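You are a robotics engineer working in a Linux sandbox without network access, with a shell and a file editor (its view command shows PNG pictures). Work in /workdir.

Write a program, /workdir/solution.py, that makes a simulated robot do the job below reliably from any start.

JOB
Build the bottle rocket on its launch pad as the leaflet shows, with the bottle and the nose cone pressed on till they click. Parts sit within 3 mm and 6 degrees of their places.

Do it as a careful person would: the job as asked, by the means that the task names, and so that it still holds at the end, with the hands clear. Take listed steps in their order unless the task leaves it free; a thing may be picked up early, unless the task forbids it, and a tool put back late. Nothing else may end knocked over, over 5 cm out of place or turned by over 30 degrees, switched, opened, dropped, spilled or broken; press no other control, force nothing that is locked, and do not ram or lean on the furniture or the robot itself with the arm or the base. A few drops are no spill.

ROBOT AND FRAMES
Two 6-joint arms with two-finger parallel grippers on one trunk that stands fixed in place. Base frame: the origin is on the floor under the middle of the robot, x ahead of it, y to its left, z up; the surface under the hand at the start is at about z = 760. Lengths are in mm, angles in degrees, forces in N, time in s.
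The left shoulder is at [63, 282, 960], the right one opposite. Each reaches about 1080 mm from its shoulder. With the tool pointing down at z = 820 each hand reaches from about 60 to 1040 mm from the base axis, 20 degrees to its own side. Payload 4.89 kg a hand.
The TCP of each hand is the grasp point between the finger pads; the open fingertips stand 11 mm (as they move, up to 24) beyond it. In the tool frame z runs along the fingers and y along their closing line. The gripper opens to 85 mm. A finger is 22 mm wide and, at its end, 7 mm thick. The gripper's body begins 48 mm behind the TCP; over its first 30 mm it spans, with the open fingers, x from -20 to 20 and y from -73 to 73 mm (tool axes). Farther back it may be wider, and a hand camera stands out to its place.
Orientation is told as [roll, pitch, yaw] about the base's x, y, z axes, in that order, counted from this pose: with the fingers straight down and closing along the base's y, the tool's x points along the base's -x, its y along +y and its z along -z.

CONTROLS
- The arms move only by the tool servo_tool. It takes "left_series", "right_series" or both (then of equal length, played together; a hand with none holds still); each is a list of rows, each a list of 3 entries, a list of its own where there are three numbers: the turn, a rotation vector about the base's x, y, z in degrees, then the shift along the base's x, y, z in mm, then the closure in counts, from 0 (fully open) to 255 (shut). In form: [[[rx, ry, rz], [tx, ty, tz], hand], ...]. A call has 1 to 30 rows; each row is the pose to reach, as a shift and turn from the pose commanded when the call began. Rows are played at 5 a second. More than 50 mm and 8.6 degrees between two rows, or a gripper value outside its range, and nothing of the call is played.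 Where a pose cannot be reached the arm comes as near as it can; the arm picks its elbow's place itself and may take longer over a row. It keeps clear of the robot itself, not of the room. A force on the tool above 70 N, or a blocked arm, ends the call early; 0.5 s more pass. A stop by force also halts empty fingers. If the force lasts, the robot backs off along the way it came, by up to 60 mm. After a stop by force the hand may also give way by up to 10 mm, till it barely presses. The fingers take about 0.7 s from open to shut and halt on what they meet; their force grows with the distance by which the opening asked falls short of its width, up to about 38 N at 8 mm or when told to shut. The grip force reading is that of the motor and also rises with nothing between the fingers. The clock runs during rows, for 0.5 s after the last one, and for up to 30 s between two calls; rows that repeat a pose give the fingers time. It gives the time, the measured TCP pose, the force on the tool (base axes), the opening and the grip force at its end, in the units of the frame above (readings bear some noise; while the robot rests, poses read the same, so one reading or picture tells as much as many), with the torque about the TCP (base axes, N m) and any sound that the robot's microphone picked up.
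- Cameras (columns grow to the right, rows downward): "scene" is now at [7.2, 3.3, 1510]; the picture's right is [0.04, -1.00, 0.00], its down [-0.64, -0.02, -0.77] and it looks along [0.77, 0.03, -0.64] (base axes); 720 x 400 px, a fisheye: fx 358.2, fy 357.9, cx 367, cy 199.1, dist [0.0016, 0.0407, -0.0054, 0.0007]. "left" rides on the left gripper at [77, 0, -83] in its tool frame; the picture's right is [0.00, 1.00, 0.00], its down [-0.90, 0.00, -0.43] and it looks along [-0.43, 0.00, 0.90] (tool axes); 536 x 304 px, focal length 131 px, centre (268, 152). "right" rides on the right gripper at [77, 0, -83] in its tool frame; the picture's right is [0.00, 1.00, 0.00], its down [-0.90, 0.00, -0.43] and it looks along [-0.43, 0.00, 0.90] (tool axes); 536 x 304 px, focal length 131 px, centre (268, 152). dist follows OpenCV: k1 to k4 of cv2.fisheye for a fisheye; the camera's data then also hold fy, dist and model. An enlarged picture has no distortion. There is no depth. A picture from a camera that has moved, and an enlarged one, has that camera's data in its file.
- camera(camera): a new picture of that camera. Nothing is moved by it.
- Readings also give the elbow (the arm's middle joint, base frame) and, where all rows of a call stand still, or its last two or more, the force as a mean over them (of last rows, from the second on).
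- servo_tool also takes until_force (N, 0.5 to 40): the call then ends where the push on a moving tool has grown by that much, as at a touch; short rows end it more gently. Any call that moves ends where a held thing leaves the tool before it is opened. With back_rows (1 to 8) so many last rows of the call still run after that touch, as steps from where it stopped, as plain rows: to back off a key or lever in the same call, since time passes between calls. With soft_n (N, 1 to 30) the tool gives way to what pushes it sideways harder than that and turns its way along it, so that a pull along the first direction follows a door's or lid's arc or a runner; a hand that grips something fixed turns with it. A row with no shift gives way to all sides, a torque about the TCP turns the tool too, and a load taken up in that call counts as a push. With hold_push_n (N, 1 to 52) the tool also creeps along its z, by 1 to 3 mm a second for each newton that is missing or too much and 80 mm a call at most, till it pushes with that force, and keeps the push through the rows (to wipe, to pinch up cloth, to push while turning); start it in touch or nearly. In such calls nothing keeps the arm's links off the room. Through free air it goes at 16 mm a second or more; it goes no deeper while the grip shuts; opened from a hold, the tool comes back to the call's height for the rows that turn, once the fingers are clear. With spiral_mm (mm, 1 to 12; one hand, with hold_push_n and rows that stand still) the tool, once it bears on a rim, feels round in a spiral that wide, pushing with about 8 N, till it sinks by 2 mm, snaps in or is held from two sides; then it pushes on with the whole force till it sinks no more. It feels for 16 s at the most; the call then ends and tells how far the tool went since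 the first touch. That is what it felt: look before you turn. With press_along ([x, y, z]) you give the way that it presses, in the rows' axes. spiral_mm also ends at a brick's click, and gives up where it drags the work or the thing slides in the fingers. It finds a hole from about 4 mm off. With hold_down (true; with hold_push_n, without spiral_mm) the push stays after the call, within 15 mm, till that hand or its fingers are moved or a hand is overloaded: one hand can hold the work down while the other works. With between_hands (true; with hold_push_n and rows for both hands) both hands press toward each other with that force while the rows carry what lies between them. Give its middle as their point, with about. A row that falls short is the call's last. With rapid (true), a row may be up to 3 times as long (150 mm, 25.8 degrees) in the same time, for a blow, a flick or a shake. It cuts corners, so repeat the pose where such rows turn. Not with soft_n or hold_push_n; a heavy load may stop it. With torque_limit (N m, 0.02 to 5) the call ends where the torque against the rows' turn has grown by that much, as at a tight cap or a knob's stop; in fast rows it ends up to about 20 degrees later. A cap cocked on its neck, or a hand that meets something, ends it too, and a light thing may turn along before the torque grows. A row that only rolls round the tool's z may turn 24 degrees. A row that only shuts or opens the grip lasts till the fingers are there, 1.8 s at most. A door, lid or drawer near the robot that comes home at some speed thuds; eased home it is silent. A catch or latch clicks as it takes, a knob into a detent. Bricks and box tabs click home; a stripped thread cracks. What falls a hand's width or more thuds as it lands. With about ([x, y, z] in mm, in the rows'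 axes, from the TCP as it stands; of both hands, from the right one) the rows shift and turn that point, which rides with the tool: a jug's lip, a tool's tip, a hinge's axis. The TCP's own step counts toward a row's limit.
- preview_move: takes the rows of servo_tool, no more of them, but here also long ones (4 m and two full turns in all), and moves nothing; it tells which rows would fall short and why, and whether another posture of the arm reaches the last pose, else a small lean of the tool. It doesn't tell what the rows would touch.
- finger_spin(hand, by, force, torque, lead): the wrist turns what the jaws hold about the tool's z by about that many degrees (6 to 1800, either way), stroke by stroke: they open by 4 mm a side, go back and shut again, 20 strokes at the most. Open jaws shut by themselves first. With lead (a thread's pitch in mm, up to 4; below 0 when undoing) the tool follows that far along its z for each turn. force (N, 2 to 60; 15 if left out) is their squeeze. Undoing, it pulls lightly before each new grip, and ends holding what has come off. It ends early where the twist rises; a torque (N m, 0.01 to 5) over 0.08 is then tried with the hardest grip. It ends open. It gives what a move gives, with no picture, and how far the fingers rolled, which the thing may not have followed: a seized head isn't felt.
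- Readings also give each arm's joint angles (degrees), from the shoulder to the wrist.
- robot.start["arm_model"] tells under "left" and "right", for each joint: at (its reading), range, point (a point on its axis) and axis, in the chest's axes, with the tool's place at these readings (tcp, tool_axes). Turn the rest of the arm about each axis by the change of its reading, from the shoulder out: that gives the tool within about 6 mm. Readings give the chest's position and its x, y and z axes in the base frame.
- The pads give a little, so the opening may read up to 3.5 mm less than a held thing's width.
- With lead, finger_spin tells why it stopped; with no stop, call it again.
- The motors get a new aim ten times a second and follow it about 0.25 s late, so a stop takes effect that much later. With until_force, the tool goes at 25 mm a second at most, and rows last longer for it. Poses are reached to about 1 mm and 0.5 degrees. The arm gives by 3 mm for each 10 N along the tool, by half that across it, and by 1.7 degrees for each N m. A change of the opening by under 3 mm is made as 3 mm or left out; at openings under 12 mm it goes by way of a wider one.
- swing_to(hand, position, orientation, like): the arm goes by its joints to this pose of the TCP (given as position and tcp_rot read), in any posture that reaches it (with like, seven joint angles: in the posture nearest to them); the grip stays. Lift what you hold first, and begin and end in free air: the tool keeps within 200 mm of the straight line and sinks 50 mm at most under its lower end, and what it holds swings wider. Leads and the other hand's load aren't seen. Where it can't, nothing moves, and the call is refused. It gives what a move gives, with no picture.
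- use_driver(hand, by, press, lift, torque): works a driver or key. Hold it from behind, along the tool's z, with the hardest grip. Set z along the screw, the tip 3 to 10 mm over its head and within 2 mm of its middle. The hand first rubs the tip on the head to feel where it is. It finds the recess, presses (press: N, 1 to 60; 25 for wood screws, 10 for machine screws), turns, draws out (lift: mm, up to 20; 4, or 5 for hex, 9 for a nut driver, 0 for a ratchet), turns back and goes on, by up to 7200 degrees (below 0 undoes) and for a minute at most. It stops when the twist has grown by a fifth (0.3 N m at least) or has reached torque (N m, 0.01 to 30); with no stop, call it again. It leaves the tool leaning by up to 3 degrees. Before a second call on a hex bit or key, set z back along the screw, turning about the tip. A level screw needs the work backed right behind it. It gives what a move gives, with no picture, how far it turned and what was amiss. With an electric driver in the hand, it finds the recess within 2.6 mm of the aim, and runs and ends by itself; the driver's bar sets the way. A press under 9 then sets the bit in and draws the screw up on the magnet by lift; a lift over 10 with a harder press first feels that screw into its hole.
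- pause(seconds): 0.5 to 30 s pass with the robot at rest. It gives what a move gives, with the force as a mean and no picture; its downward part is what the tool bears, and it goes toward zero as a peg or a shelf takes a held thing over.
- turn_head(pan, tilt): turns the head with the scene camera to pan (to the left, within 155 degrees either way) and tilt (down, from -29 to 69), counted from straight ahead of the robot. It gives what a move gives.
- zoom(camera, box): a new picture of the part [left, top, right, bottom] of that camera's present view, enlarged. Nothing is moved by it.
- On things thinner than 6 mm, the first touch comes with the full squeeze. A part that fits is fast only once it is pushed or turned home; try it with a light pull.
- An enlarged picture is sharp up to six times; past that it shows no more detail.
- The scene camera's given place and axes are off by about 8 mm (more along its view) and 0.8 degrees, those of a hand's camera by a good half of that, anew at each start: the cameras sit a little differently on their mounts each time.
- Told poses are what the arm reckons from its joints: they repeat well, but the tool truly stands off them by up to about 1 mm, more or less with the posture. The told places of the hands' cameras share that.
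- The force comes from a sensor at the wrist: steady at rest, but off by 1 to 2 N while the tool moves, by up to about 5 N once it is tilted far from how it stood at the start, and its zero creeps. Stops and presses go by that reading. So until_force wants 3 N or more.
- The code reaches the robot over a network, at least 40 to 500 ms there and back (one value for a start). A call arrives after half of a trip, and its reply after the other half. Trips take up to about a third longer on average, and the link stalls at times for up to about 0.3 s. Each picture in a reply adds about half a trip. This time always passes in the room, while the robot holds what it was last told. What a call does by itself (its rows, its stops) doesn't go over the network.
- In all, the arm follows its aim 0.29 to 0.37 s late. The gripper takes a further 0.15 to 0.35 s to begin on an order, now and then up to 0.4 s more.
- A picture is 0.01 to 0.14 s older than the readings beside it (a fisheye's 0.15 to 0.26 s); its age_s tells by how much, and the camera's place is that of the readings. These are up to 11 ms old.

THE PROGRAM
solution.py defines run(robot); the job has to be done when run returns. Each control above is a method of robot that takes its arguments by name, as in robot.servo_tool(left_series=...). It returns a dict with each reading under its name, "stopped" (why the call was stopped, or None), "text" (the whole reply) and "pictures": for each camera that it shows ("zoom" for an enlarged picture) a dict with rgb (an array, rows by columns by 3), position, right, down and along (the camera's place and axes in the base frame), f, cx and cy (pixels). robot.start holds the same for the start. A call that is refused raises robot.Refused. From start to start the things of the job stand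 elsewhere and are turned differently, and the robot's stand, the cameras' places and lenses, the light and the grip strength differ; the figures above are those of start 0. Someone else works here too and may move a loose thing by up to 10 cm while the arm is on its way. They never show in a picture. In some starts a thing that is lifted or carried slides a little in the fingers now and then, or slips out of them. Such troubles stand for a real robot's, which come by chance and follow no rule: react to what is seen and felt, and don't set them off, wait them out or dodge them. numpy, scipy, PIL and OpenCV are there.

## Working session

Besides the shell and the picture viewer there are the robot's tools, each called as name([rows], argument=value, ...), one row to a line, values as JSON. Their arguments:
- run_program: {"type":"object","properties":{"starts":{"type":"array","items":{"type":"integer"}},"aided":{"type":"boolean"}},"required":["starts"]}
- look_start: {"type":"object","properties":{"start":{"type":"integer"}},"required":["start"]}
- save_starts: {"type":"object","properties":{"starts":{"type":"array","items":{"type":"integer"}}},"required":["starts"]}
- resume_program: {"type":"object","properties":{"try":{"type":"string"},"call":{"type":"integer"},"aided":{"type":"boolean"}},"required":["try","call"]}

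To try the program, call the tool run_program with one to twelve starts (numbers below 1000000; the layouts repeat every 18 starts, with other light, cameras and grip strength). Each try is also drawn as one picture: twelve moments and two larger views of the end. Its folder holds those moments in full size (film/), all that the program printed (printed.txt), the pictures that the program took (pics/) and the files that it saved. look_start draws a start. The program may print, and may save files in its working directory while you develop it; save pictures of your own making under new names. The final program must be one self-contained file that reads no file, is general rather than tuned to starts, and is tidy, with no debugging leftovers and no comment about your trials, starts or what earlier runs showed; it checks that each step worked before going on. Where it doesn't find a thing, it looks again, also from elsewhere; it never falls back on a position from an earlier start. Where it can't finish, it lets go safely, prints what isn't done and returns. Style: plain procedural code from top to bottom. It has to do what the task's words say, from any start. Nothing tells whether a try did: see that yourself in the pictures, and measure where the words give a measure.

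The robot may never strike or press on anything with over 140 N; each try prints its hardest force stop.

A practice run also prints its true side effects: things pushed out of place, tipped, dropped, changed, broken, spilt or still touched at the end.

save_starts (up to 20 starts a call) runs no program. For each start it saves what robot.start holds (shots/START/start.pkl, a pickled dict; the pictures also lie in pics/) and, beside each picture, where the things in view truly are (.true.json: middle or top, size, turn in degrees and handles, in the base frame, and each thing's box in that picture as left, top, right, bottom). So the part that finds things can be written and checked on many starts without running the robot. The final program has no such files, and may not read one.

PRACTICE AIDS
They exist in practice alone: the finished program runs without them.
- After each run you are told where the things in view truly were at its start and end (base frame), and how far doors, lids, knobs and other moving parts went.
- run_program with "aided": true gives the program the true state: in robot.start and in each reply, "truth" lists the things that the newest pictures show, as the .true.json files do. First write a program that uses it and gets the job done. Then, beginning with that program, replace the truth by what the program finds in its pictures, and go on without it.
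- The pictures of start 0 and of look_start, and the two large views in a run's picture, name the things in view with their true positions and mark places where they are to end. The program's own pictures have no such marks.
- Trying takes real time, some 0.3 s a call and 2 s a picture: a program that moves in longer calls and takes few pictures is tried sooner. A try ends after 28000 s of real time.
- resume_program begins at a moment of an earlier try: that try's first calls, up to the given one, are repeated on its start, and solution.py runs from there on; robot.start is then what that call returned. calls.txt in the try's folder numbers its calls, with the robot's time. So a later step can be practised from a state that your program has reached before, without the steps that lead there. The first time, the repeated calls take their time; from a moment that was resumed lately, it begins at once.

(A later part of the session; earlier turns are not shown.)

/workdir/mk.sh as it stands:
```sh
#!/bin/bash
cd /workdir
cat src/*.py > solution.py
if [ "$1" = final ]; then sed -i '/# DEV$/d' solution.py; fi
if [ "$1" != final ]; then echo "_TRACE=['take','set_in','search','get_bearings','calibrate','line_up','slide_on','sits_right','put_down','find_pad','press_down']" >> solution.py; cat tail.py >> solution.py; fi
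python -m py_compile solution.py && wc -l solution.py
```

```bash
cd /workdir && cat src/g_plan* src/h_handle* src/i_build*
```

```text
# ---------------------------------------------------------------- choosing grips

# Each step: the hand, what the part goes on, and its place on that.
STEPS = {
    "collar": ("left", "pad", shift(0, 0, DECK)),
    "red fin on the left": ("left", "collar", turn(Z, 90) @ shift(24, 0, 3)),
    "red fin on the right": ("left", "collar", turn(Z, -90) @ shift(24, 0, 3)),
    "yellow fin in front": ("left", "collar", turn(Z, 180) @ shift(24, 0, 3)),
    "yellow fin at the back": ("left", "collar", shift(24, 0, 3)),
    "bottle": ("right", "collar", shift(0, 0, 29.5)),
    "cone": ("right", "bottle", shift(0, 0, 124.5)),
}
TURNS = {"collar": range(0, 360, 90), "fin": [0], "bottle": range(0, 360, 10), "cone": range(0, 360, 15)}
WIDTH = {"collar": 58.7, "fin": 4.7, "bottle": 52.8, "cone": 57.1}
DEPTH = {"collar": 56.1, "fin": 40.5, "bottle": 26.5, "cone": 22.5}         # how far a part slides on
JUST_CLEAR = {"collar": 36.0, "fin": 48.0, "bottle": 50.0, "cone": 70.0}    # the open hand's way back off it
FAILED_GRIPS = []


def part_of(step):
    return " ".join(step.split()[:2])


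def place_of(step):
    _, base, place = STEPS[step]
    return (shift(BUILT["pad"][:3, 3]) if base == "pad" else BUILT[base]) @ place


def building_grips(kind):
    """Grips with which a part can be set in: a cost, the tool's pose in the part's frame, the width."""
    if kind == "collar":
        grips = [(lean / 6, shift(0, 0, 36) @ pointing(0, lean)) for lean in (0, 12, 24, 34)]
    elif kind == "fin":
        grips = [(abs(lean) / 6, shift(x, 0, 48) @ pointing(0, lean))
                 for x, lean in ((21, 0), (21, 6), (21, 12), (21, 24), (21, 34), (24, -6), (26, -12))]
    elif kind == "cone":
        grips = [(abs(lean - 25) / 6, shift(0, 0, z) @ pointing(0, lean))
                 for z, lean in ((31, 12), (28, 25), (26, 37), (24, 48), (23, 60))]
    else:
        grips = [(abs(lean - 62) / 5 + abs(z - 102) / 8, shift(0, 0, z) @ pointing(0, lean) @ shift(0, 0, -9))
                 for lean in (50, 60, 70, 78, 88) for z in (74, 88, 102, 116, 128) if lean > 50 or z > 104]
    return [(cost, grip, WIDTH[kind]) for cost, grip in grips]


def tip_at(point, tool, opening, way):
    """The tool, turned as it is, with the part of its fingers that is farthest that way at the point."""
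    corners = apply(tool, np.vstack(finger_pieces(opening)[::2]))
    ahead = corners @ way
    return shift(point - corners[ahead > ahead.max() - 0.3].mean(0)) @ tool


def handling_grips(kind):
    """Grips with which a part that lies badly can be lifted and put down better."""
    if kind == "fin":
        grips = [(0, shift(24, 0, 32) @ pointing(yaw, lean) @ shift(0, 0, -16), WIDTH[kind])
                 for yaw in (0, 180) for lean in range(-165, 181, 15)]
        for side, flip in itertools.product((1, -1), (0, 180)):
            for lean in (35, 45, 55, 65, 90):
                tool = pointing(90 * side, lean) @ turn(Z, flip)
                height = 12 if lean == 90 else 7 + 12.4 * np.sin(np.radians(lean))
                grips.append((abs(lean - 55) / 10, tip_at((23.75, 2 * side, height), tool, 52.3, side * Y), 52.3))
            tool = pointing(90 * side, 90) @ turn(Z, flip + 90)
            grips.append((8, tip_at((17, 2 * side, 32), tool, 60, side * Y), 60.0))
        return grips
    height, yaw, width = {"collar": (24, 45, 52.6), "bottle": (92, 0, 52.8), "cone": (22, 0, 57.1)}[kind]
    return building_grips(kind) + [
        (0, shift(0, 0, height) @ pointing(yaw, lean) @ turn(Z, flip) @ shift(0, 0, -9), width)
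        for lean in (35, 50, 65, 90, 120) for flip in (0, 180)]


def merit(hand, poses, balls, others):
    """How well the arm fits at all these tool poses; minus infinity if it does not."""
    spare, gap = np.min([room(hand, pose, balls, others) for pose in poses], axis=0)
    if spare < 3 or gap < -5:
        return -np.inf
    return min(spare, 35) / 2 + min(gap, 4) * 4 + min(gap, 12) - abs(arm_at(hand, poses[0])[1]) / 35


def best_of(options):
    """The option with the highest merit, which is its first entry; None if none is possible."""
    return max((option for option in options if option[0] > -np.inf), key=lambda option: option[0], default=None)


def best_pick(hand, name, pose, grip, width):
    """The merit of the best turn of the grip about a loose part, and the grip so turned."""
    kind, balls, others, options = kind_of(name), gripper_balls(width + 18), obstacles(hand, pose), []
    for angle in TURNS[kind]:
        tool = pose @ turn(Z, angle) @ grip
        if tool[2, 2] < -0.15:
            way = [tool, tool @ shift(0, 0, -30), tool @ shift(0, 0, -JUST_CLEAR[kind] - 25), raised(tool, 60)]
            failures = sum(norm((tool - bad)[:3, 3]) < 15 and norm(rotvec(inv(bad) @ tool)) < 25 for bad in FAILED_GRIPS)
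            options.append((merit(hand, way, balls, others) - 20 * abs(tool[2, 1]) - 25 * failures, turn(Z, angle) @ grip))
    return best_of(options)


def best_turn(hand, step, held):
    """The merit of the best turn of the held part about its place, and that turn."""
    kind = kind_of(step)
    balls, others = gripper_balls(WIDTH[kind] + 6), obstacles(hand)
    tools = [(place_of(step) @ turn(Z, angle) @ inv(held), angle) for angle in TURNS[kind]]
    return best_of((merit(hand, [tool, raised(tool, DEPTH[kind] + 30)], balls, others), angle) for tool, angle in tools)


def best_rest(hand, name, pose, held, width):
    """The merit of the best way to put a held part on the bare table before the mat, and its pose there.

    Upright is best; else it stays turned as at that pose, with its top toward the robot.
    """
    kind, balls, others, options = kind_of(name), gripper_balls(width + 18), obstacles(hand), []
    spots = [np.array([SCENE["mat"][0] - back, y * SIDE[hand], TABLE]) for back in (80, 150) for y in (110, 230)]
    spot = max(spots, key=lambda p: min((norm(others[:, :3] - p) - others[:, 3]).min(), 110))
    attitudes = [(40, 180, turn(Z, -heading(pose[:3, 2])) @ pose)] + [(0, 0, np.eye(4))] * (kind != "bottle")
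    for (cost, best_yaw, attitude), yaw in itertools.product(attitudes, range(-180, 180, 30)):
        rest = turn(Z, best_yaw + yaw) @ attitude
        lowest = apply(rest, np.vstack(SHAPES[kind]))[:, 2].min()
        rest = shift(spot - (*middle_of(name, rest)[:2], lowest)) @ rest
        tool = rest @ inv(held)
        if tool[2, 2] < -0.3:
            ease = merit(hand, [tool, raised(tool, 60), tool @ shift(0, 0, -70)], balls, others)
            options.append((ease - cost - abs(yaw) / 6, rest))
    return best_of(options)


def plan_step(hand, step):
    """The loose part to take for this step, the grip on it and its width; or None."""
    name, options = part_of(step), []
    for cost, grip, width in building_grips(kind_of(step)):
        at_place = best_turn(hand, step, inv(grip))
        for pose in LOOSE[name] if at_place else []:
            pick = best_pick(hand, name, pose, grip, width)
            if pick:
                options.append((pick[0] + at_place[0] - cost, (pose, pick[1], width)))
    return (best_of(options) or (0, None))[1]


def plan_putting_right(hand, name, pose):
    """A grip, and its width, with which a part that lies badly can be put down better; or None."""
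    options = []
    for cost, grip, width in handling_grips(kind_of(name)):
        pick = best_pick(hand, name, pose, grip, width)
        rest = pick and best_rest(hand, name, pose, inv(pick[1]), width)
        if rest:
            options.append((pick[0] + rest[0] - cost, (pick[1], width)))
    return (best_of(options) or (0, None))[1]


# ---------------------------------------------------------------- taking and putting down

SQUEEZE = {"collar": 0.0, "fin": 0.0, "bottle": 45.5, "cone": 50.0}    # the opening asked; the bottle is frail
BOTTLE_LIGHTLY = 49.5       # loose enough for it to come off a peg without the board


def forget(name, pose):
    LOOSE[name] = [other for other in LOOSE[name] if other is not pose]


def still_holds(hand):
    """Whether the part is between the fingers; if it is gone, it counts as missing."""
    if hand in HELD and opening_of(hand) < SQUEEZE[kind_of(HELD[hand][0])] + 2:
        del HELD[hand]
    return hand in HELD


def let_go(robot, hand):
    """Open the fingers and draw them straight back."""
    HELD.pop(hand, None)
    set_opening(robot, hand, opening_of(hand) + 18)
    move(robot, hand, within_reach(hand, tool_pose(hand) @ shift(0, 0, -70)), 10)


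def see_again(robot, hand, name, pose):
    """The part's pose from a close picture, or None if it is no longer there."""
    pose, share = measure_resting(look(robot, hand, middle_of(name, pose), 120), name, pose)
    return pose if share > 0.55 else None


def take(robot, hand, name, pose, grip, width):
    """Take up the loose part at that pose. If that fails, the part counts as missing."""
    kind = kind_of(name)
    clear = grip @ shift(0, 0, -JUST_CLEAR[kind])
    set_opening(robot, hand, width + 18)
    stopped = travel(robot, hand, pose @ clear @ shift(0, 0, -35))
    FAILED_GRIPS.append(pose @ grip)
    forget(name, pose)
    if stopped or move(robot, hand, pose @ clear, 10, until_force=6):
        return False
    pose = see_again(robot, hand, name, pose)
    if pose is not None:
        move(robot, hand, pose @ clear @ shift(0, 0, 2))
        move(robot, hand, pose @ grip, 5, until_force=5)
        pose = see_again(robot, hand, name, pose)
    if pose is None or norm((pose @ grip - tool_pose(hand))[:3, 3]) > 6:
        move(robot, hand, within_reach(hand, tool_pose(hand) @ shift(0, 0, -60)), 10)
        return False
    move(robot, hand, pose @ grip, 2, until_force=5)
    set_opening(robot, hand, BOTTLE_LIGHTLY if kind == "bottle" else SQUEEZE[kind])
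    if abs(opening_of(hand) - width) > 4:
        set_opening(robot, hand, width + 18)
        move(robot, hand, within_reach(hand, tool_pose(hand) @ shift(0, 0, -60)), 10)
        return False
    FAILED_GRIPS.pop()
    HELD[hand] = (name, inv(grip))
    move(robot, hand, raised(tool_pose(hand), 25), 2 if kind == "bottle" else 5)
    set_opening(robot, hand, SQUEEZE[kind])
    move(robot, hand, raised(tool_pose(hand), 35), 12)
    return still_holds(hand)


def measure_held(robot, hand, side_views=()):
    """Note how the part sits in the fingers now; it may have slid in them."""
    name, held = HELD[hand]
    view = look(robot, hand, middle_of(name, tool_pose(hand) @ held), 115)
    narrowed = min(1, (view["opening"] + 0.8) / WIDTH["bottle"]) if name == "bottle" else 1
    options = []
    for slid in range(-6, 37, 6):
        pose = raised(view["tool"] @ held, -slid)
        for reach in (5, 2):
            pose, share = measure([view, *side_views], name, pose, (3, 0.5, 4, 0.7, 5, 0.7), reach,
                                  inv(pose) @ view["tool"], narrowed=narrowed)
        options.append((share - norm((pose - view["tool"] @ held)[:3, 3]) / 300, pose))
    share, pose = best_of(options)
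    report(view, side_views, name, view["tool"] @ held, pose, share)  # DEV
    if share > 0.35:
        HELD[hand] = (name, inv(view["tool"]) @ pose)
    return share > 0.35


def put_down(robot, hand):
    """Put the held part on the bare table, upright if it can be."""
    name, held = HELD[hand]
    choice = best_rest(hand, name, tool_pose(hand) @ held, held, opening_of(hand))
    if choice is None:
        return
    rest = choice[1]
    if travel(robot, hand, raised(rest @ inv(held), 50)) or not still_holds(hand):
        return
    measure_held(robot, hand)
    tool = rest @ inv(HELD[hand][1])
    move(robot, hand, raised(tool, 8), 5, until_force=4)
    move(robot, hand, raised(tool, -6), 0.8, until_force=3)
    if still_holds(hand):
        let_go(robot, hand)
        LOOSE.setdefault(name, []).append(rest)


def fetch(robot, step):
    """Take up the step's part with a grip that lets it be set in. One that lies badly is put right first."""
    hand, name = STEPS[step][0], part_of(step)
    search(robot, hand, name)
    if not LOOSE.get(name):
        return
    park(robot, OTHER[hand])
    fallen = [pose for pose in LOOSE[name] if "fin" in name and not is_upright(pose)]
    choice = None if fallen else plan_step(hand, step)
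    if choice:
        take(robot, hand, name, *choice)
        return
    pose = (fallen or LOOSE[name])[0]
    for helper in (hand, OTHER[hand]):
        park(robot, OTHER[helper])
        choice = plan_putting_right(helper, name, pose)
        if choice:
            if take(robot, helper, name, pose, *choice):
                put_down(robot, helper)
            return
    forget(name, pose)


# ---------------------------------------------------------------- setting a part in its place

PUSH = {"collar": 8.0, "fin": 12.0, "bottle": 6.0, "cone": 8.0}


def measure_base(robot, hand, base):
    """Note where the part stands that the next one goes on; the rest of the rocket goes with it."""
    view = look(robot, hand, middle_of(base, BUILT[base]), {"pad": 150, "collar": 80, "bottle": 120}[base])
    if hand in HELD:
        name, held = HELD[hand]
        view["covered"] = area_of(view, SHAPES[kind_of(name)], view["tool"] @ held, 1)
    pose, share = measure([view], base, BUILT[base], (3, 3, 0.7, 0.3, 0.3, 6), 5)
    pose, share = measure([view], base, pose, (2, 2, 0.3, 0.2, 0.2, 3), 2)
    if share > 0.45:
        old = BUILT[base]
        moved = shift(*pose[:2, 3]) @ turn(Z, heading(pose[:3, 0]) - heading(old[:3, 0])) @ shift(*-old[:2, 3])
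        BUILT.update({name: moved @ place for name, place in BUILT.items()})
        BUILT[base] = pose
    return share > 0.45


def side_view(robot, step):
    """A picture of the step's place by the idle hand, brought into line with the working hand's."""
    hand, base, _ = STEPS[step]
    name = part_of(step)
    part = tool_pose(hand) @ HELD[hand][1] if hand in HELD else place_of(step)
    ends = middle_of(base, BUILT[base]), middle_of(name, part)
    view = look(robot, OTHER[hand], np.mean(ends, 0), norm(ends[1] - ends[0]) + 80)
    fingers = area_of(view, finger_pieces(opening_of(hand)), tool_pose(hand), 1.5)
    view["covered"] = fingers | area_of(view, SHAPES[kind_of(name)], part, 1)
    seen, share = measure([view], base, BUILT[base], (2, 2, 2, 0.1, 0.1, 0.1), 4)
    if share > 0.35:
        view["camera"] = shift((BUILT[base] - seen)[:3, 3]) @ view["camera"]
    view["covered"] = fingers
    return view


def line_up(robot, step, angle):
    """Bring the held part just over its place. Returns whether it is there."""
    hand, base, _ = STEPS[step]
    for attempt in range(4):
        if not (still_holds(hand) and measure_base(robot, hand, base)
                and measure_held(robot, hand, [side_view(robot, step)])):
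            return False
        goal = raised(place_of(step) @ turn(Z, angle), DEPTH[kind_of(step)] + 6)
        error = norm((tool_pose(hand) @ HELD[hand][1] - goal)[:3, 3] * (1, 1, 0.2))
        if error < 0.7:
            break
        move(robot, hand, goal @ inv(HELD[hand][1]), 5, until_force=5)
    return error < 2.5


def height_over(step):
    """How far the held part still is above its place."""
    hand = STEPS[step][0]
    return (tool_pose(hand) @ HELD[hand][1] - place_of(step))[2, 3]


def slide_on(robot, step, angle):
    """Lower the lined-up part till it sits, feeling for the way in if it catches. Returns whether it sits."""
    hand, kind = STEPS[step][0], kind_of(step)
    move(robot, hand, raised(place_of(step) @ turn(Z, angle) @ inv(HELD[hand][1]), 3), 1.2, until_force=5)
    if still_holds(hand) and height_over(step) > 7:
        measure_held(robot, hand, [side_view(robot, step)])
    if still_holds(hand) and height_over(step) > 7:
        call(robot, "servo_tool", **{hand + "_series": [[[0, 0, 0], [0, 0, 0], CLOSURE[hand]]] * 3},
             hold_push_n=8, spiral_mm=4, press_along=[0, 0, -1])
    if not still_holds(hand) or height_over(step) > DEPTH[kind] - 10:
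        return False
    move(robot, hand, raised(tool_pose(hand), -height_over(step) - 16), 1, until_force=PUSH[kind])
    return still_holds(hand)


def set_in(robot, step):
    """Carry the held part to its place and let it go there. Returns whether it was let go."""
    hand, base, _ = STEPS[step]
    kind = kind_of(step)
    angle = (best_turn(hand, step, HELD[hand][1]) or (0, 0))[1]
    tool = place_of(step) @ turn(Z, angle) @ inv(HELD[hand][1])
    if travel(robot, hand, within_reach(hand, raised(tool, DEPTH[kind] + 40))) or not still_holds(hand):
        return False
    if not measure_base(robot, hand, base):
        park(robot, hand)
        find_pad(robot, OTHER[hand])
        park(robot, OTHER[hand])
        return False
    set_opening(robot, OTHER[hand], 85)
    top = BUILT[base][:3, 3] + (0, 0, np.vstack(SHAPES[base])[:, 2].max())
    go_to_see(robot, OTHER[hand], top + (0, 0, 20), 260, 45 * SIDE[hand], 58)
    if line_up(robot, step, angle) and slide_on(robot, step, angle):
        BUILT[step] = place_of(step)
        let_go(robot, hand)
        return True
    move(robot, hand, within_reach(hand, raised(tool_pose(hand), 35)), 5)
    return False


def press_down(robot, step, forces):
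    """Press on the part's top with the shut fingers, with one force after another till it clicks."""
    hand, kind = STEPS[step][0], kind_of(step)
    corners = apply(BUILT[step], np.vstack(SHAPES[kind]))
    top = corners[corners[:, 2] > corners[:, 2].max() - 2].mean(0)
    balls, others, options = gripper_balls(0), obstacles(hand), []
    for yaw, lean in itertools.product(range(-40, 61, 20), (0, 10, 20, 30)):
        tool = tip_at(top, pointing(-SIDE[hand] * yaw, lean), 0, -Z)
        ease = merit(hand, [raised(tool, 14), raised(tool, 40)], balls, others)
        options.append((ease - lean / 5 - abs(yaw - 20) / 40, tool))
    choice = best_of(options)
    set_opening(robot, hand, 0)
    if choice is None or travel(robot, hand, raised(choice[1], 30)):
        return
    tool = choice[1]
    if move(robot, hand, raised(tool, -10), 2, until_force=4):
        for force in forces:
            if "snap" not in SOUNDS:
                move(robot, hand, raised(tool_pose(hand), -force), force / 28, until_force=force)
    move(robot, hand, raised(tool, 30), 10)


def sits_right(robot, step):
    """Whether both hands' cameras show the part at its place."""
    hand, base, _ = STEPS[step]
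    name = part_of(step)
    set_opening(robot, hand, 85) if kind_of(step) in ("bottle", "cone") else None
    measure_base(robot, hand, base)
    place = place_of(step)
    views = [look(robot, hand, middle_of(name, place), 120), side_view(robot, step)]
    pose, share = measure(views, name, place, (2, 2, 3, 2, 2, 2), 4, shift(middle_of(name, np.eye(4))))
    print("SITS", step, middle_of(name, pose) - middle_of(name, place), rotvec(inv(place) @ pose), share)  # DEV
    return share > 0.4 and norm(middle_of(name, pose) - middle_of(name, place)) < 4 and norm(rotvec(inv(place) @ pose)) < 6


def carry_out(robot, step):
    """Do one step of the leaflet and check it. Returns whether it is done."""
    hand = STEPS[step][0]
    for _ in range(10):
        if not still_holds(hand):
            fetch(robot, step)
        SOUNDS.clear()
        if not (still_holds(hand) and set_in(robot, step)):
            continue
        if step in ("bottle", "cone") and "snap" not in SOUNDS:
            press_down(robot, step, (21, 28, 35))
        if sits_right(robot, step):
            return True
        return True
    return False


def run(robot):
    READINGS.update(robot.start)
    if not get_bearings(robot):
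        print("Nothing is built: the mat, the leaflet or the launch pad was not found.")
        return
    for step in STEPS:
        if not carry_out(robot, step):
            print("Not done:", step)
            break
    for hand in SIDE:
        park(robot, hand)
```

```bash
cd /workdir && cat tail.py p.sh x.sh v.py ed.py; cat t8.py
```

```text
# ================= dev only
import pickle as _pk, time as _tm, traceback as _tb
np.set_printoptions(precision=1, suppress=True, linewidth=220)
_LOG = []; _N = [0]; _TR = {}; _VIEWS = []
def _p(p): return np.r_[p[:3, 3], heading(p[:3, 0]), angle_between(p[:3, 2], Z)]
_call = call
def call(robot, control, **a):
    r = _call(robot, control, **a); _N[0] += 1
    if r.get('truth'): _TR['t'] = r['truth']
    if control in ('servo_tool', 'pause'):
        h = 'left' if 'left_series' in a else 'right' if 'right_series' in a else _TR.get('h', 'left'); _TR['h'] = h
        o = {k: v for k, v in a.items() if 'series' not in k}
        extra = {k: v for k, v in r.items() if not k.startswith(('left', 'right', 'chest', 'head', 'stopped')) and k not in ('pictures', 'text', 'truth', 'left_mean force', 'stopped', 'time_s') and v}
        print(f"  #{_N[0]} t{r.get('time_s')} {h[0]} n{len(a.get(h+'_series', []))} {o or ''} p{r[h+'_position']} r{r[h+'_tcp_rot']} F{r[h+'_force']} w{r[h+'_grip_width']}/{r[h+'_gripper_force']:.0f}", r['stopped'] or '', extra or '')
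        _LOG.append(r['text'])
    return r
_look = look
def look(robot, hand, point, span):
    v = _look(robot, hand, point, span); v['n'] = _N[0]; v['hand'] = hand; v['truth'] = _TR.get('t'); v['fits'] = []; _VIEWS.append(v); return v
_TN = {'pad': 'launch pad', 'collar': 'fin collar', 'fin': 'rocket fin', 'cone': 'nose cone', 'bottle': 'rocket bottle'}
_CEN = {'pad': (0, 0, 42.5), 'collar': (0, 0, 22.5), 'fin': (24.1, 0, 31), 'cone': (0, 0, 36), 'bottle': (0, 0, 73.5)}
def _err(v, name, pose):
    k = kind_of(name); c = apply(pose, _CEN[k]); T = [t for t in v.get('truth') or [] if t['name'] == _TN[k]]
    if not T: return ''
    t = min(T, key=lambda t: norm(c - t['centre']))
    return f"err{np.r_[c - t['centre'], wrap(heading(pose[:3, 0]) - t['yaw'], 90) if k in ('fin', 'collar') else 0]} tilt{t.get('tilt')}"
_measure = measure; _Q = [0]
def measure(views, name, pose, *a, **k):
    p, s = _measure(views, name, pose, *a, **k)
    if not _Q[0]:
        print(f"    see#{views[0].get('n')} {name} {_p(p)} moved{(p - pose)[:3, 3]} share {s:.2f} {_err(views[0], name, p)}")
        for view in views: view['fits'].append((name, pose, p, s))
    return p, s
def report(view, sides, name, pose, p, s):
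    print(f"    held#{view.get('n')} {name} {_p(p)} moved{(p - pose)[:3, 3]} share {s:.2f} {_err(view, name, p)}")
    for v in [view, *sides]: v['fits'].append((name, pose, p, s))
_measure_held = measure_held
def measure_held(*a):
    _Q[0] += 1; r = _measure_held(*a); _Q[0] -= 1; return r
_recognise_fallen = recognise_fallen
def recognise_fallen(views, patches, name):
    _Q[0] += 1; p = _recognise_fallen(views, patches, name)
    if p is not None:
        s = measure(views, name, p, [.01] * 6, 1)[1]
        print(f"    fallen#{views[0].get('n')} {name} {_p(p)} ny{p[2,1]:.2f} share {s:.2f} {_err(views[1], name, p)}")
        for v in views: v['fits'].append((name, p, p, s))
    else: print('    fallen: none')
    _Q[0] -= 1; return p
_recognise = recognise
def recognise(view, name):
    _Q[0] += 1; r = _recognise(view, name); _Q[0] -= 1
    print(f"    rec#{view.get('n')} {name}", *[f"{_p(p)} {_err(view, name, p)}" for p in r])
    view['fits'] += [(name, p, p, 1) for p in r]
    return r
def _trace(n, show=lambda r: r):
    f = globals()[n]
    def g(*a, **k):
        r = f(*a, **k); print(n.upper(), *[x for x in a if isinstance(x, (str, int, float))], '->', show(r)); return r
    globals()[n] = g
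for _n in _TRACE:
    if _n in globals(): _trace(_n)
_trace('plan_step', lambda r: r and (r[1][:3, 3], round(angle_between(r[1][:3, 2], -Z))))
_trace('plan_putting_right', lambda r: r and (r[0][:3, 3], r[0][:3, 2], r[1]))
_travel = travel
def travel(*a, **k):
    r = _travel(*a, **k)
    if r: print('TRAVEL', r)
    return r
_run = run
def run(robot):
    if 'left' not in (robot.start.get('pictures') or {}) or 'right' not in robot.start['pictures']:
        robot.start['pictures'] = {h: robot.camera(camera=h)['pictures'][h] for h in SIDE}
    try: _run(robot)
    except Exception: print(_tb.format_exc())
    keep = ('rgb', 'f', 'centre', 'tool', 'camera', 'opening', 'n', 'hand', 'truth', 'fits', 'covered', 'args')
    _pk.dump(dict(views=[{k: v[k] for k in keep if k in v} for v in _VIEWS], texts=_LOG, scene=SCENE, built=BUILT, loose=LOOSE, mounts=MOUNTS), open('log.pkl', 'wb'))
    print(' ' * 1600 + 'END', list(BUILT)[-1:], _N[0])
#!/bin/bash
# p.sh run from to
d=$(ls -d runs/$1* | head -1)
sed -e 's/; the commanded pose now lies.*got//' -e 's/the force on the tool changed by as much as was asked/TOUCH/' -e "s/{'until_force': \([0-9.]*\)}/u\1/" -e 's/  */ /g' -e 's/, /,/g' $d/printed.txt | grep -v '^\s*$' | awk -v a=${2:-0} -v b=${3:-9999} '{ if (match($0,/#[0-9]+/)) n=substr($0,RSTART+1,RLENGTH-1)+0; if (n>=a && n<=b) print }'
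#!/bin/bash
# x.sh file : experiment run() appended
cd /workdir; cat src/*.py $1 > solution.py; echo "_TRACE=[]" >> solution.py; sed 's/1600/0/' tail.py >> solution.py; python -m py_compile solution.py
# v.py run n n n ... : draw views with fits
from dev import *
import dev
load('d_find'); from dev import *
d=glob.glob(f'runs/{sys.argv[1]}*')[0] if '_' not in sys.argv[1] else 'runs/'+sys.argv[1]
L=pickle.load(open(d+'/log.pkl','rb')); ns=[int(a) for a in sys.argv[2:] if a.isdigit()]; raw='raw' in sys.argv
ims=[];labs=[]; k=1.5 if len(ns)<=4 else 1
for v in L['views']:
    if v['n'] in ns:
        im=cv2.resize(v['rgb'],None,fx=k,fy=k,interpolation=cv2.INTER_CUBIC)
        if not raw:
            for name,p0,p,s in v['fits']: draw(v,layers_of(name,v,p),p,k,im)
        ims.append(im); labs.append(f"{v['n']} "+' '.join(f'{f[0]} {f[3]:.2f}' for f in v['fits']))
sheet(ims,'o.png',cols=min(len(ims),2 if len(ns)<=4 else 3),labels=labs)
def rep(f,*pairs):
    f='/workdir/'+(f if '.' in f else __import__('glob').glob(f'/workdir/src/{f}_*')[0][9:])
    s=open(f).read()
    for a,b in zip(pairs[::2],pairs[1::2]):
        assert a in s,a
        s=s.replace(a,b)
    open(f,'w').write(s)
def cut(f,a,b,new):
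    f=__import__('glob').glob(f'/workdir/src/{f}_*')[0]
    s=open(f).read(); i=s.index(a); j=s.index(b,i) if b else len(s)
    open(f,'w').write(s[:i]+new+s[j:])
from dev import *
import dev,json,time
load('d_find','e_arms','f_look','g_plan'); from dev import *
def truth(s):
    seen={}
    for c in ['scene','left','right']:
        for t in json.load(open(f'shots/{s}/pics/000_{c}.true.json'))['things']: seen[(t['name'],tuple(t.get('centre',[])))]=t
    return list(seen.values())
for s in range(18):
    st=pickle.load(open(f'shots/{s}/start.pkl','rb')); READINGS.update(st); T=truth(s)
    LOOSE.clear();BUILT.clear();SCENE.clear()
    V=[view_of(h,st['pictures'][h]) for h in SIDE]
    SCENE['mat']=m=find_mat(V); SCENE['leaflet']=(m[0]+198,m[1]+70,m[1]+506)
    g=lambda n:[t for t in T if t['name']==n]
    BUILT['pad']=shift(*g('launch pad')[0]['centre'][:2],760)
    t=g('fin collar')[0]; LOOSE['collar']=[shift(t['centre'])@turn(Z,t['yaw'])@shift(0,0,-22.5)]
    F=[shift(t['centre'])@turn(Z,t['yaw'])@shift(-24.1,0,-31) for t in sorted(g('rocket fin'),key=lambda t:t['centre'][1])]
    LOOSE['yellow fin']=F[::2]; LOOSE['red fin']=F[1::2]
    LOOSE['cone']=[shift(g('nose cone')[0]['centre'])@shift(0,0,-36)]
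    t=g('rocket bottle')[0]
    out=[]
    bs=[shift(t['centre'])@turn(Z,t['yaw']+f)@turn(Y,88)@shift(0,0,-73.5) for f in (0,180)] if t['tilt']>45 else [shift(t['centre'])@shift(0,0,-73.5)]
    READINGS.update(left_position=[520,330,1000],right_position=[520,-330,1000],left_tcp_rot=[0,0,0],right_tcp_rot=[0,0,0]); LOOSE['bottle']=bs[:1]; t0=time.time()
    for step,(hand,_,_) in STEPS.items():
      for b in (bs if step=='bottle' else [0]):
        if step=='bottle': LOOSE['bottle']=[b]; BUILT.pop('bottle',None)
        c=plan_step(hand,step)
        if c is None: out.append(step+' NONE'); BUILT[step]=place_of(step); continue
        pose,grip,w=c; k=kind_of(step); tool=pose@grip
        r1=room(hand,tool,gripper_balls(WIDTH[k]+18),obstacles(hand,pose)); LOOSE[part_of(step)]=[p for p in LOOSE[part_of(step)] if p is not pose]
        _,a2=best_turn(hand,step,inv(grip)); t2=place_of(step)@turn(Z,a2)@grip
        r2=room(hand,t2,gripper_balls(WIDTH[k]+6),obstacles(hand)); r3=arm_at(hand,raised(t2,DEPTH[k]+28))[0]
        out.append(f"{k[:3]} L{angle_between(grip[:3,2],-Z):.0f}"+(f"z{grip[2,3]:.0f}" if k=='bottle' else '')+f" {r1[0]:.0f}/{r1[1]:.0f} {min(r2[0],r3):.0f}/{r2[1]:.0f}")
        BUILT[step]=place_of(step)
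    print(s,' | '.join(out),round(time.time()-t0,1))
```

```bash
cd /workdir && ./mk.sh
```

```text
1451 solution.py
```

run_program(starts=[2,1], aided=true)

```text
start 2: the program ran to its end; ended at 324 s after 185 calls; force stops 0; side effects: none; picture: runs/018_start2/film.png
truly, at the start (base frame, mm): launch pad middle [674.0, 75.0, 802.0], turned -98.0 degrees; fin collar middle [662.0, 257.0, 791.0], turned -87.0 degrees; rocket fin middle [744.0, 320.0, 800.0], turned 3.0 degrees; rocket fin middle [746.0, 280.0, 800.0], turned 3.0 degrees; rocket fin middle [748.0, 241.0, 800.0], turned 3.0 degrees; rocket fin middle [749.0, 201.0, 800.0], turned 3.0 degrees; rocket bottle middle [746.0, -86.0, 795.0], turned 152.0 degrees; nose cone middle [680.0, -148.0, 805.0], turned -85.0 degrees; short bottle sleeve middle [675.0, 455.0, 804.0], turned -90.0 degrees; rocket first parts board middle [705.0, 259.0, 770.0], turned -87.0 degrees; tall bottle sleeve middle [675.0, 585.0, 817.0], turned -90.0 degrees; rocket second parts board middle [715.0, -183.0, 772.0], turned -85.0 degrees; plain bank tube middle [805.0, 460.0, 810.0], turned -90.0 degrees; glue gun switch middle [715.0, -366.0, 846.0], turned to -12.0 degrees (shut -12.0, open 12.0)
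truly, at the end (base frame, mm): launch pad middle [674.0, 75.0, 802.0], turned -98.0 degrees; fin collar middle [674.0, 74.0, 812.0], turned -89.0 degrees; rocket fin middle [673.0, 122.0, 824.0], turned 91.0 degrees; rocket fin middle [688.0, 354.0, 770.0], turned 91.0 degrees; rocket fin middle [674.0, 27.0, 824.0], turned -89.0 degrees; rocket fin middle [749.0, 200.0, 800.0], turned 2.0 degrees; rocket bottle middle [746.0, -86.0, 795.0], turned 152.0 degrees; nose cone middle [680.0, -148.0, 805.0], turned -85.0 degrees; glue gun switch middle [715.0, -366.0, 846.0], turned to -12.0 degrees (shut -12.0, open 12.0); hot glue stick middle [715.0, -436.0, 865.0], turned 0.0 degrees; short bottle sleeve middle [675.0, 455.0, 804.0], turned -90.0 degrees; hot glue gun middle [715.0, -396.0, 815.0], turned 90.0 degrees; glue gun trigger middle [715.0, -405.0, 804.0], slid to -0.0 (shut 0.0, open 10.0); rocket first parts board middle [705.0, 258.0, 770.0], turned -88.0 degrees; rocket second parts board middle [715.0, -183.0, 772.0], turned -85.0 degrees; tall bottle sleeve middle [675.0, 585.0, 817.0], turned -90.0 degrees
truly, parts that move: glue gun switch turns from -12 (shut) to 12 (open) degrees: -12 at the start, -12 to -12 on the way, -12 at the end; glue gun trigger slides from 0 (shut) to 10 (open) mm: -0 at the start, -0 to -0 on the way, -0 at the end
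.95 err[ 0.   0.2  1.6 -0.1] tilt90
SEARCH left yellow fin -> None
PLAN_PUTTING_RIGHT left yellow fin -> None
  #178 t310.8 l n8  p[519.8, 330.1, 999.7] r[0.0, 0.0, -0.2] F[0.2, 0.3, 0.4] w85.2/0  
PLAN_PUTTING_RIGHT right yellow fin -> None
  #179 t313.6 l n9  p[693.7, 169.9, 1037.7] r[-0.1, -14.9, 0.1] F[0.0, -0.1, 0.3] w85.2/0  
  #181 t316.4 l n8  p[704.1, 330.7, 918.1] r[0.1, -17.1, -45.0] F[0.0, -1.4, 0.4] w85.2/0  
  #183 t320.3 l n14  p[704.8, 358.6, 917.8] r[0.0, -17.1, 45.1] F[-0.1, -0.3, -0.4] w85.2/0  
    fallen#182 yellow fin [719.4 331.6 778.3  90.9  89.4] ny-0.96 share 0.93 err[ 0.1  0.3  1.7 -0.1] tilt90
SEARCH left yellow fin -> None
PLAN_PUTTING_RIGHT left yellow fin -> None
  #185 t323.8 l n8  p[519.7, 329.2, 1000.5] r[0.3, 0.2, -0.1] F[-0.3, 0.2, 0.2] w85.2/0  
PLAN_PUTTING_RIGHT right yellow fin -> None
Not done: yellow fin in front
                                                                                                                                                                                                                                                                                                                                                                                                                                                                                                                                                                                                                                                                                                                                                                                                                                                                                                                                                                                                                                                                                                                                                                                                                                                                                                                                                                                                                                                                                                                                                                                             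                                                                   END ['red fin on the right'] 185

start 1: the program ran to its end; ended at 534 s after 258 calls; force stops 0; side effects: rocket bottle is still touched; picture: runs/018_start1/film.png
truly, at the start (base frame, mm): launch pad middle [853.0, 47.0, 802.0], turned -85.0 degrees; fin collar middle [818.0, 245.0, 791.0], turned -88.0 degrees; rocket fin middle [901.0, 308.0, 800.0], turned 2.0 degrees; rocket fin middle [902.0, 268.0, 800.0], turned 2.0 degrees; rocket fin middle [904.0, 228.0, 800.0], turned 2.0 degrees; rocket fin middle [905.0, 189.0, 800.0], turned 2.0 degrees; rocket bottle middle [859.0, -209.0, 794.0], turned 50.0 degrees; nose cone middle [828.0, -117.0, 805.0], turned -90.0 degrees; glue gun switch middle [865.0, -366.0, 846.0], turned to -12.0 degrees (shut -12.0, open 12.0); rocket second parts board middle [860.0, -155.0, 772.0], turned -90.0 degrees; short bottle sleeve middle [825.0, 455.0, 804.0], turned -90.0 degrees; hot glue stick middle [865.0, -436.0, 865.0], turned 0.0 degrees; hot glue gun middle [865.0, -396.0, 815.0], turned 90.0 degrees; glue gun trigger middle [865.0, -405.0, 804.0], slid to -0.0 (shut 0.0, open 10.0); rocket first parts board middle [861.0, 247.0, 770.0], turned -88.0 degrees; tall bottle sleeve middle [825.0, 585.0, 817.0], turned -90.0 degrees
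truly, at the end (base frame, mm): launch pad middle [853.0, 47.0, 802.0], turned -85.0 degrees; fin collar middle [853.0, 47.0, 812.0], turned -88.0 degrees; rocket fin middle [851.0, 95.0, 824.0], turned 92.0 degrees; rocket fin middle [805.0, 45.0, 824.0], turned -178.0 degrees; rocket fin middle [855.0, 0.0, 824.0], turned -88.0 degrees; rocket fin middle [900.0, 49.0, 824.0], turned 2.0 degrees; rocket bottle middle [466.0, -329.0, 964.0], turned -134.0 degrees; nose cone middle [828.0, -117.0, 805.0], turned -90.0 degrees; glue gun switch middle [865.0, -366.0, 846.0], turned to -12.0 degrees (shut -12.0, open 12.0); short bottle sleeve middle [825.0, 455.0, 804.0], turned -90.0 degrees; hot glue stick middle [865.0, -436.0, 865.0], turned 0.0 degrees; hot glue gun middle [865.0, -396.0, 815.0], turned 90.0 degrees; glue gun trigger middle [865.0, -405.0, 804.0], slid to -0.0 (shut 0.0, open 10.0); rocket first parts board middle [861.0, 246.0, 770.0], turned -88.0 degrees; tall bottle sleeve middle [825.0, 585.0, 817.0], turned -90.0 degrees; rocket second parts board middle [860.0, -155.0, 772.0], turned -90.0 degrees
truly, parts that move: glue gun switch turns from -12 (shut) to 12 (open) degrees: -12 at the start, -12 to -12 on the way, -12 at the end; glue gun trigger slides from 0 (shut) to 10 (open) mm: -0 at the start, -0 to -0 on the way, -0 at the end

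FIND_PAD left -> True
  #251 t514.9 l n16  p[520.1, 329.8, 1000.4] r[-0.1, -0.2, -0.3] F[-0.1, -0.4, 0.4] w22.6/0  
SET_IN bottle -> False
  #252 t519.4 r n18  p[845.0, 44.5, 988.8] r[2.4, -78.2, 20.1] F[2.4, 1.2, -0.1] w49.1/11  
    see#253 collar [854.   49.2 789.4   2.5   0.4] moved[0. 0. 0.] share 0.00 err[ 1.   2.  -0.1  0.5] tilt0
    see#253 collar [854.   49.2 789.4   2.5   0.4] moved[0. 0. 0.] share 0.00 err[ 1.   2.  -0.1  0.5] tilt0
  #254 t524.3 r n18  p[520.2, -329.5, 1000.5] r[-0.1, -0.1, -0.2] F[1.6, -0.3, 0.0] w49.1/11  
  #255 t528.4 l n16  p[843.3, 51.5, 1037.7] r[0.2, -14.8, 0.2] F[-1.4, 0.3, 0.9] w22.6/0  
    rec#257 pad [853.9  49.6 760.2   0.    0. ] err[0.9 2.6 0.7 0. ] tilt0
FIND_PAD left -> True
  #258 t533.6 l n16  p[520.6, 329.6, 999.8] r[-0.2, -0.1, -0.1] F[-0.2, 0.1, 0.6] w22.6/0  
SET_IN bottle -> False
Not done: bottle
                                                                                                                                                                                                                                                                                                                                                                                                                                                                                                                                                                                                                                                                                                                                                                                                                                                                                                                                                                                                                                                                                                                                                                                                                                                                                                                                                                                                                                                                                                                                                                                                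                                                                END ['yellow fin at the back'] 258
```

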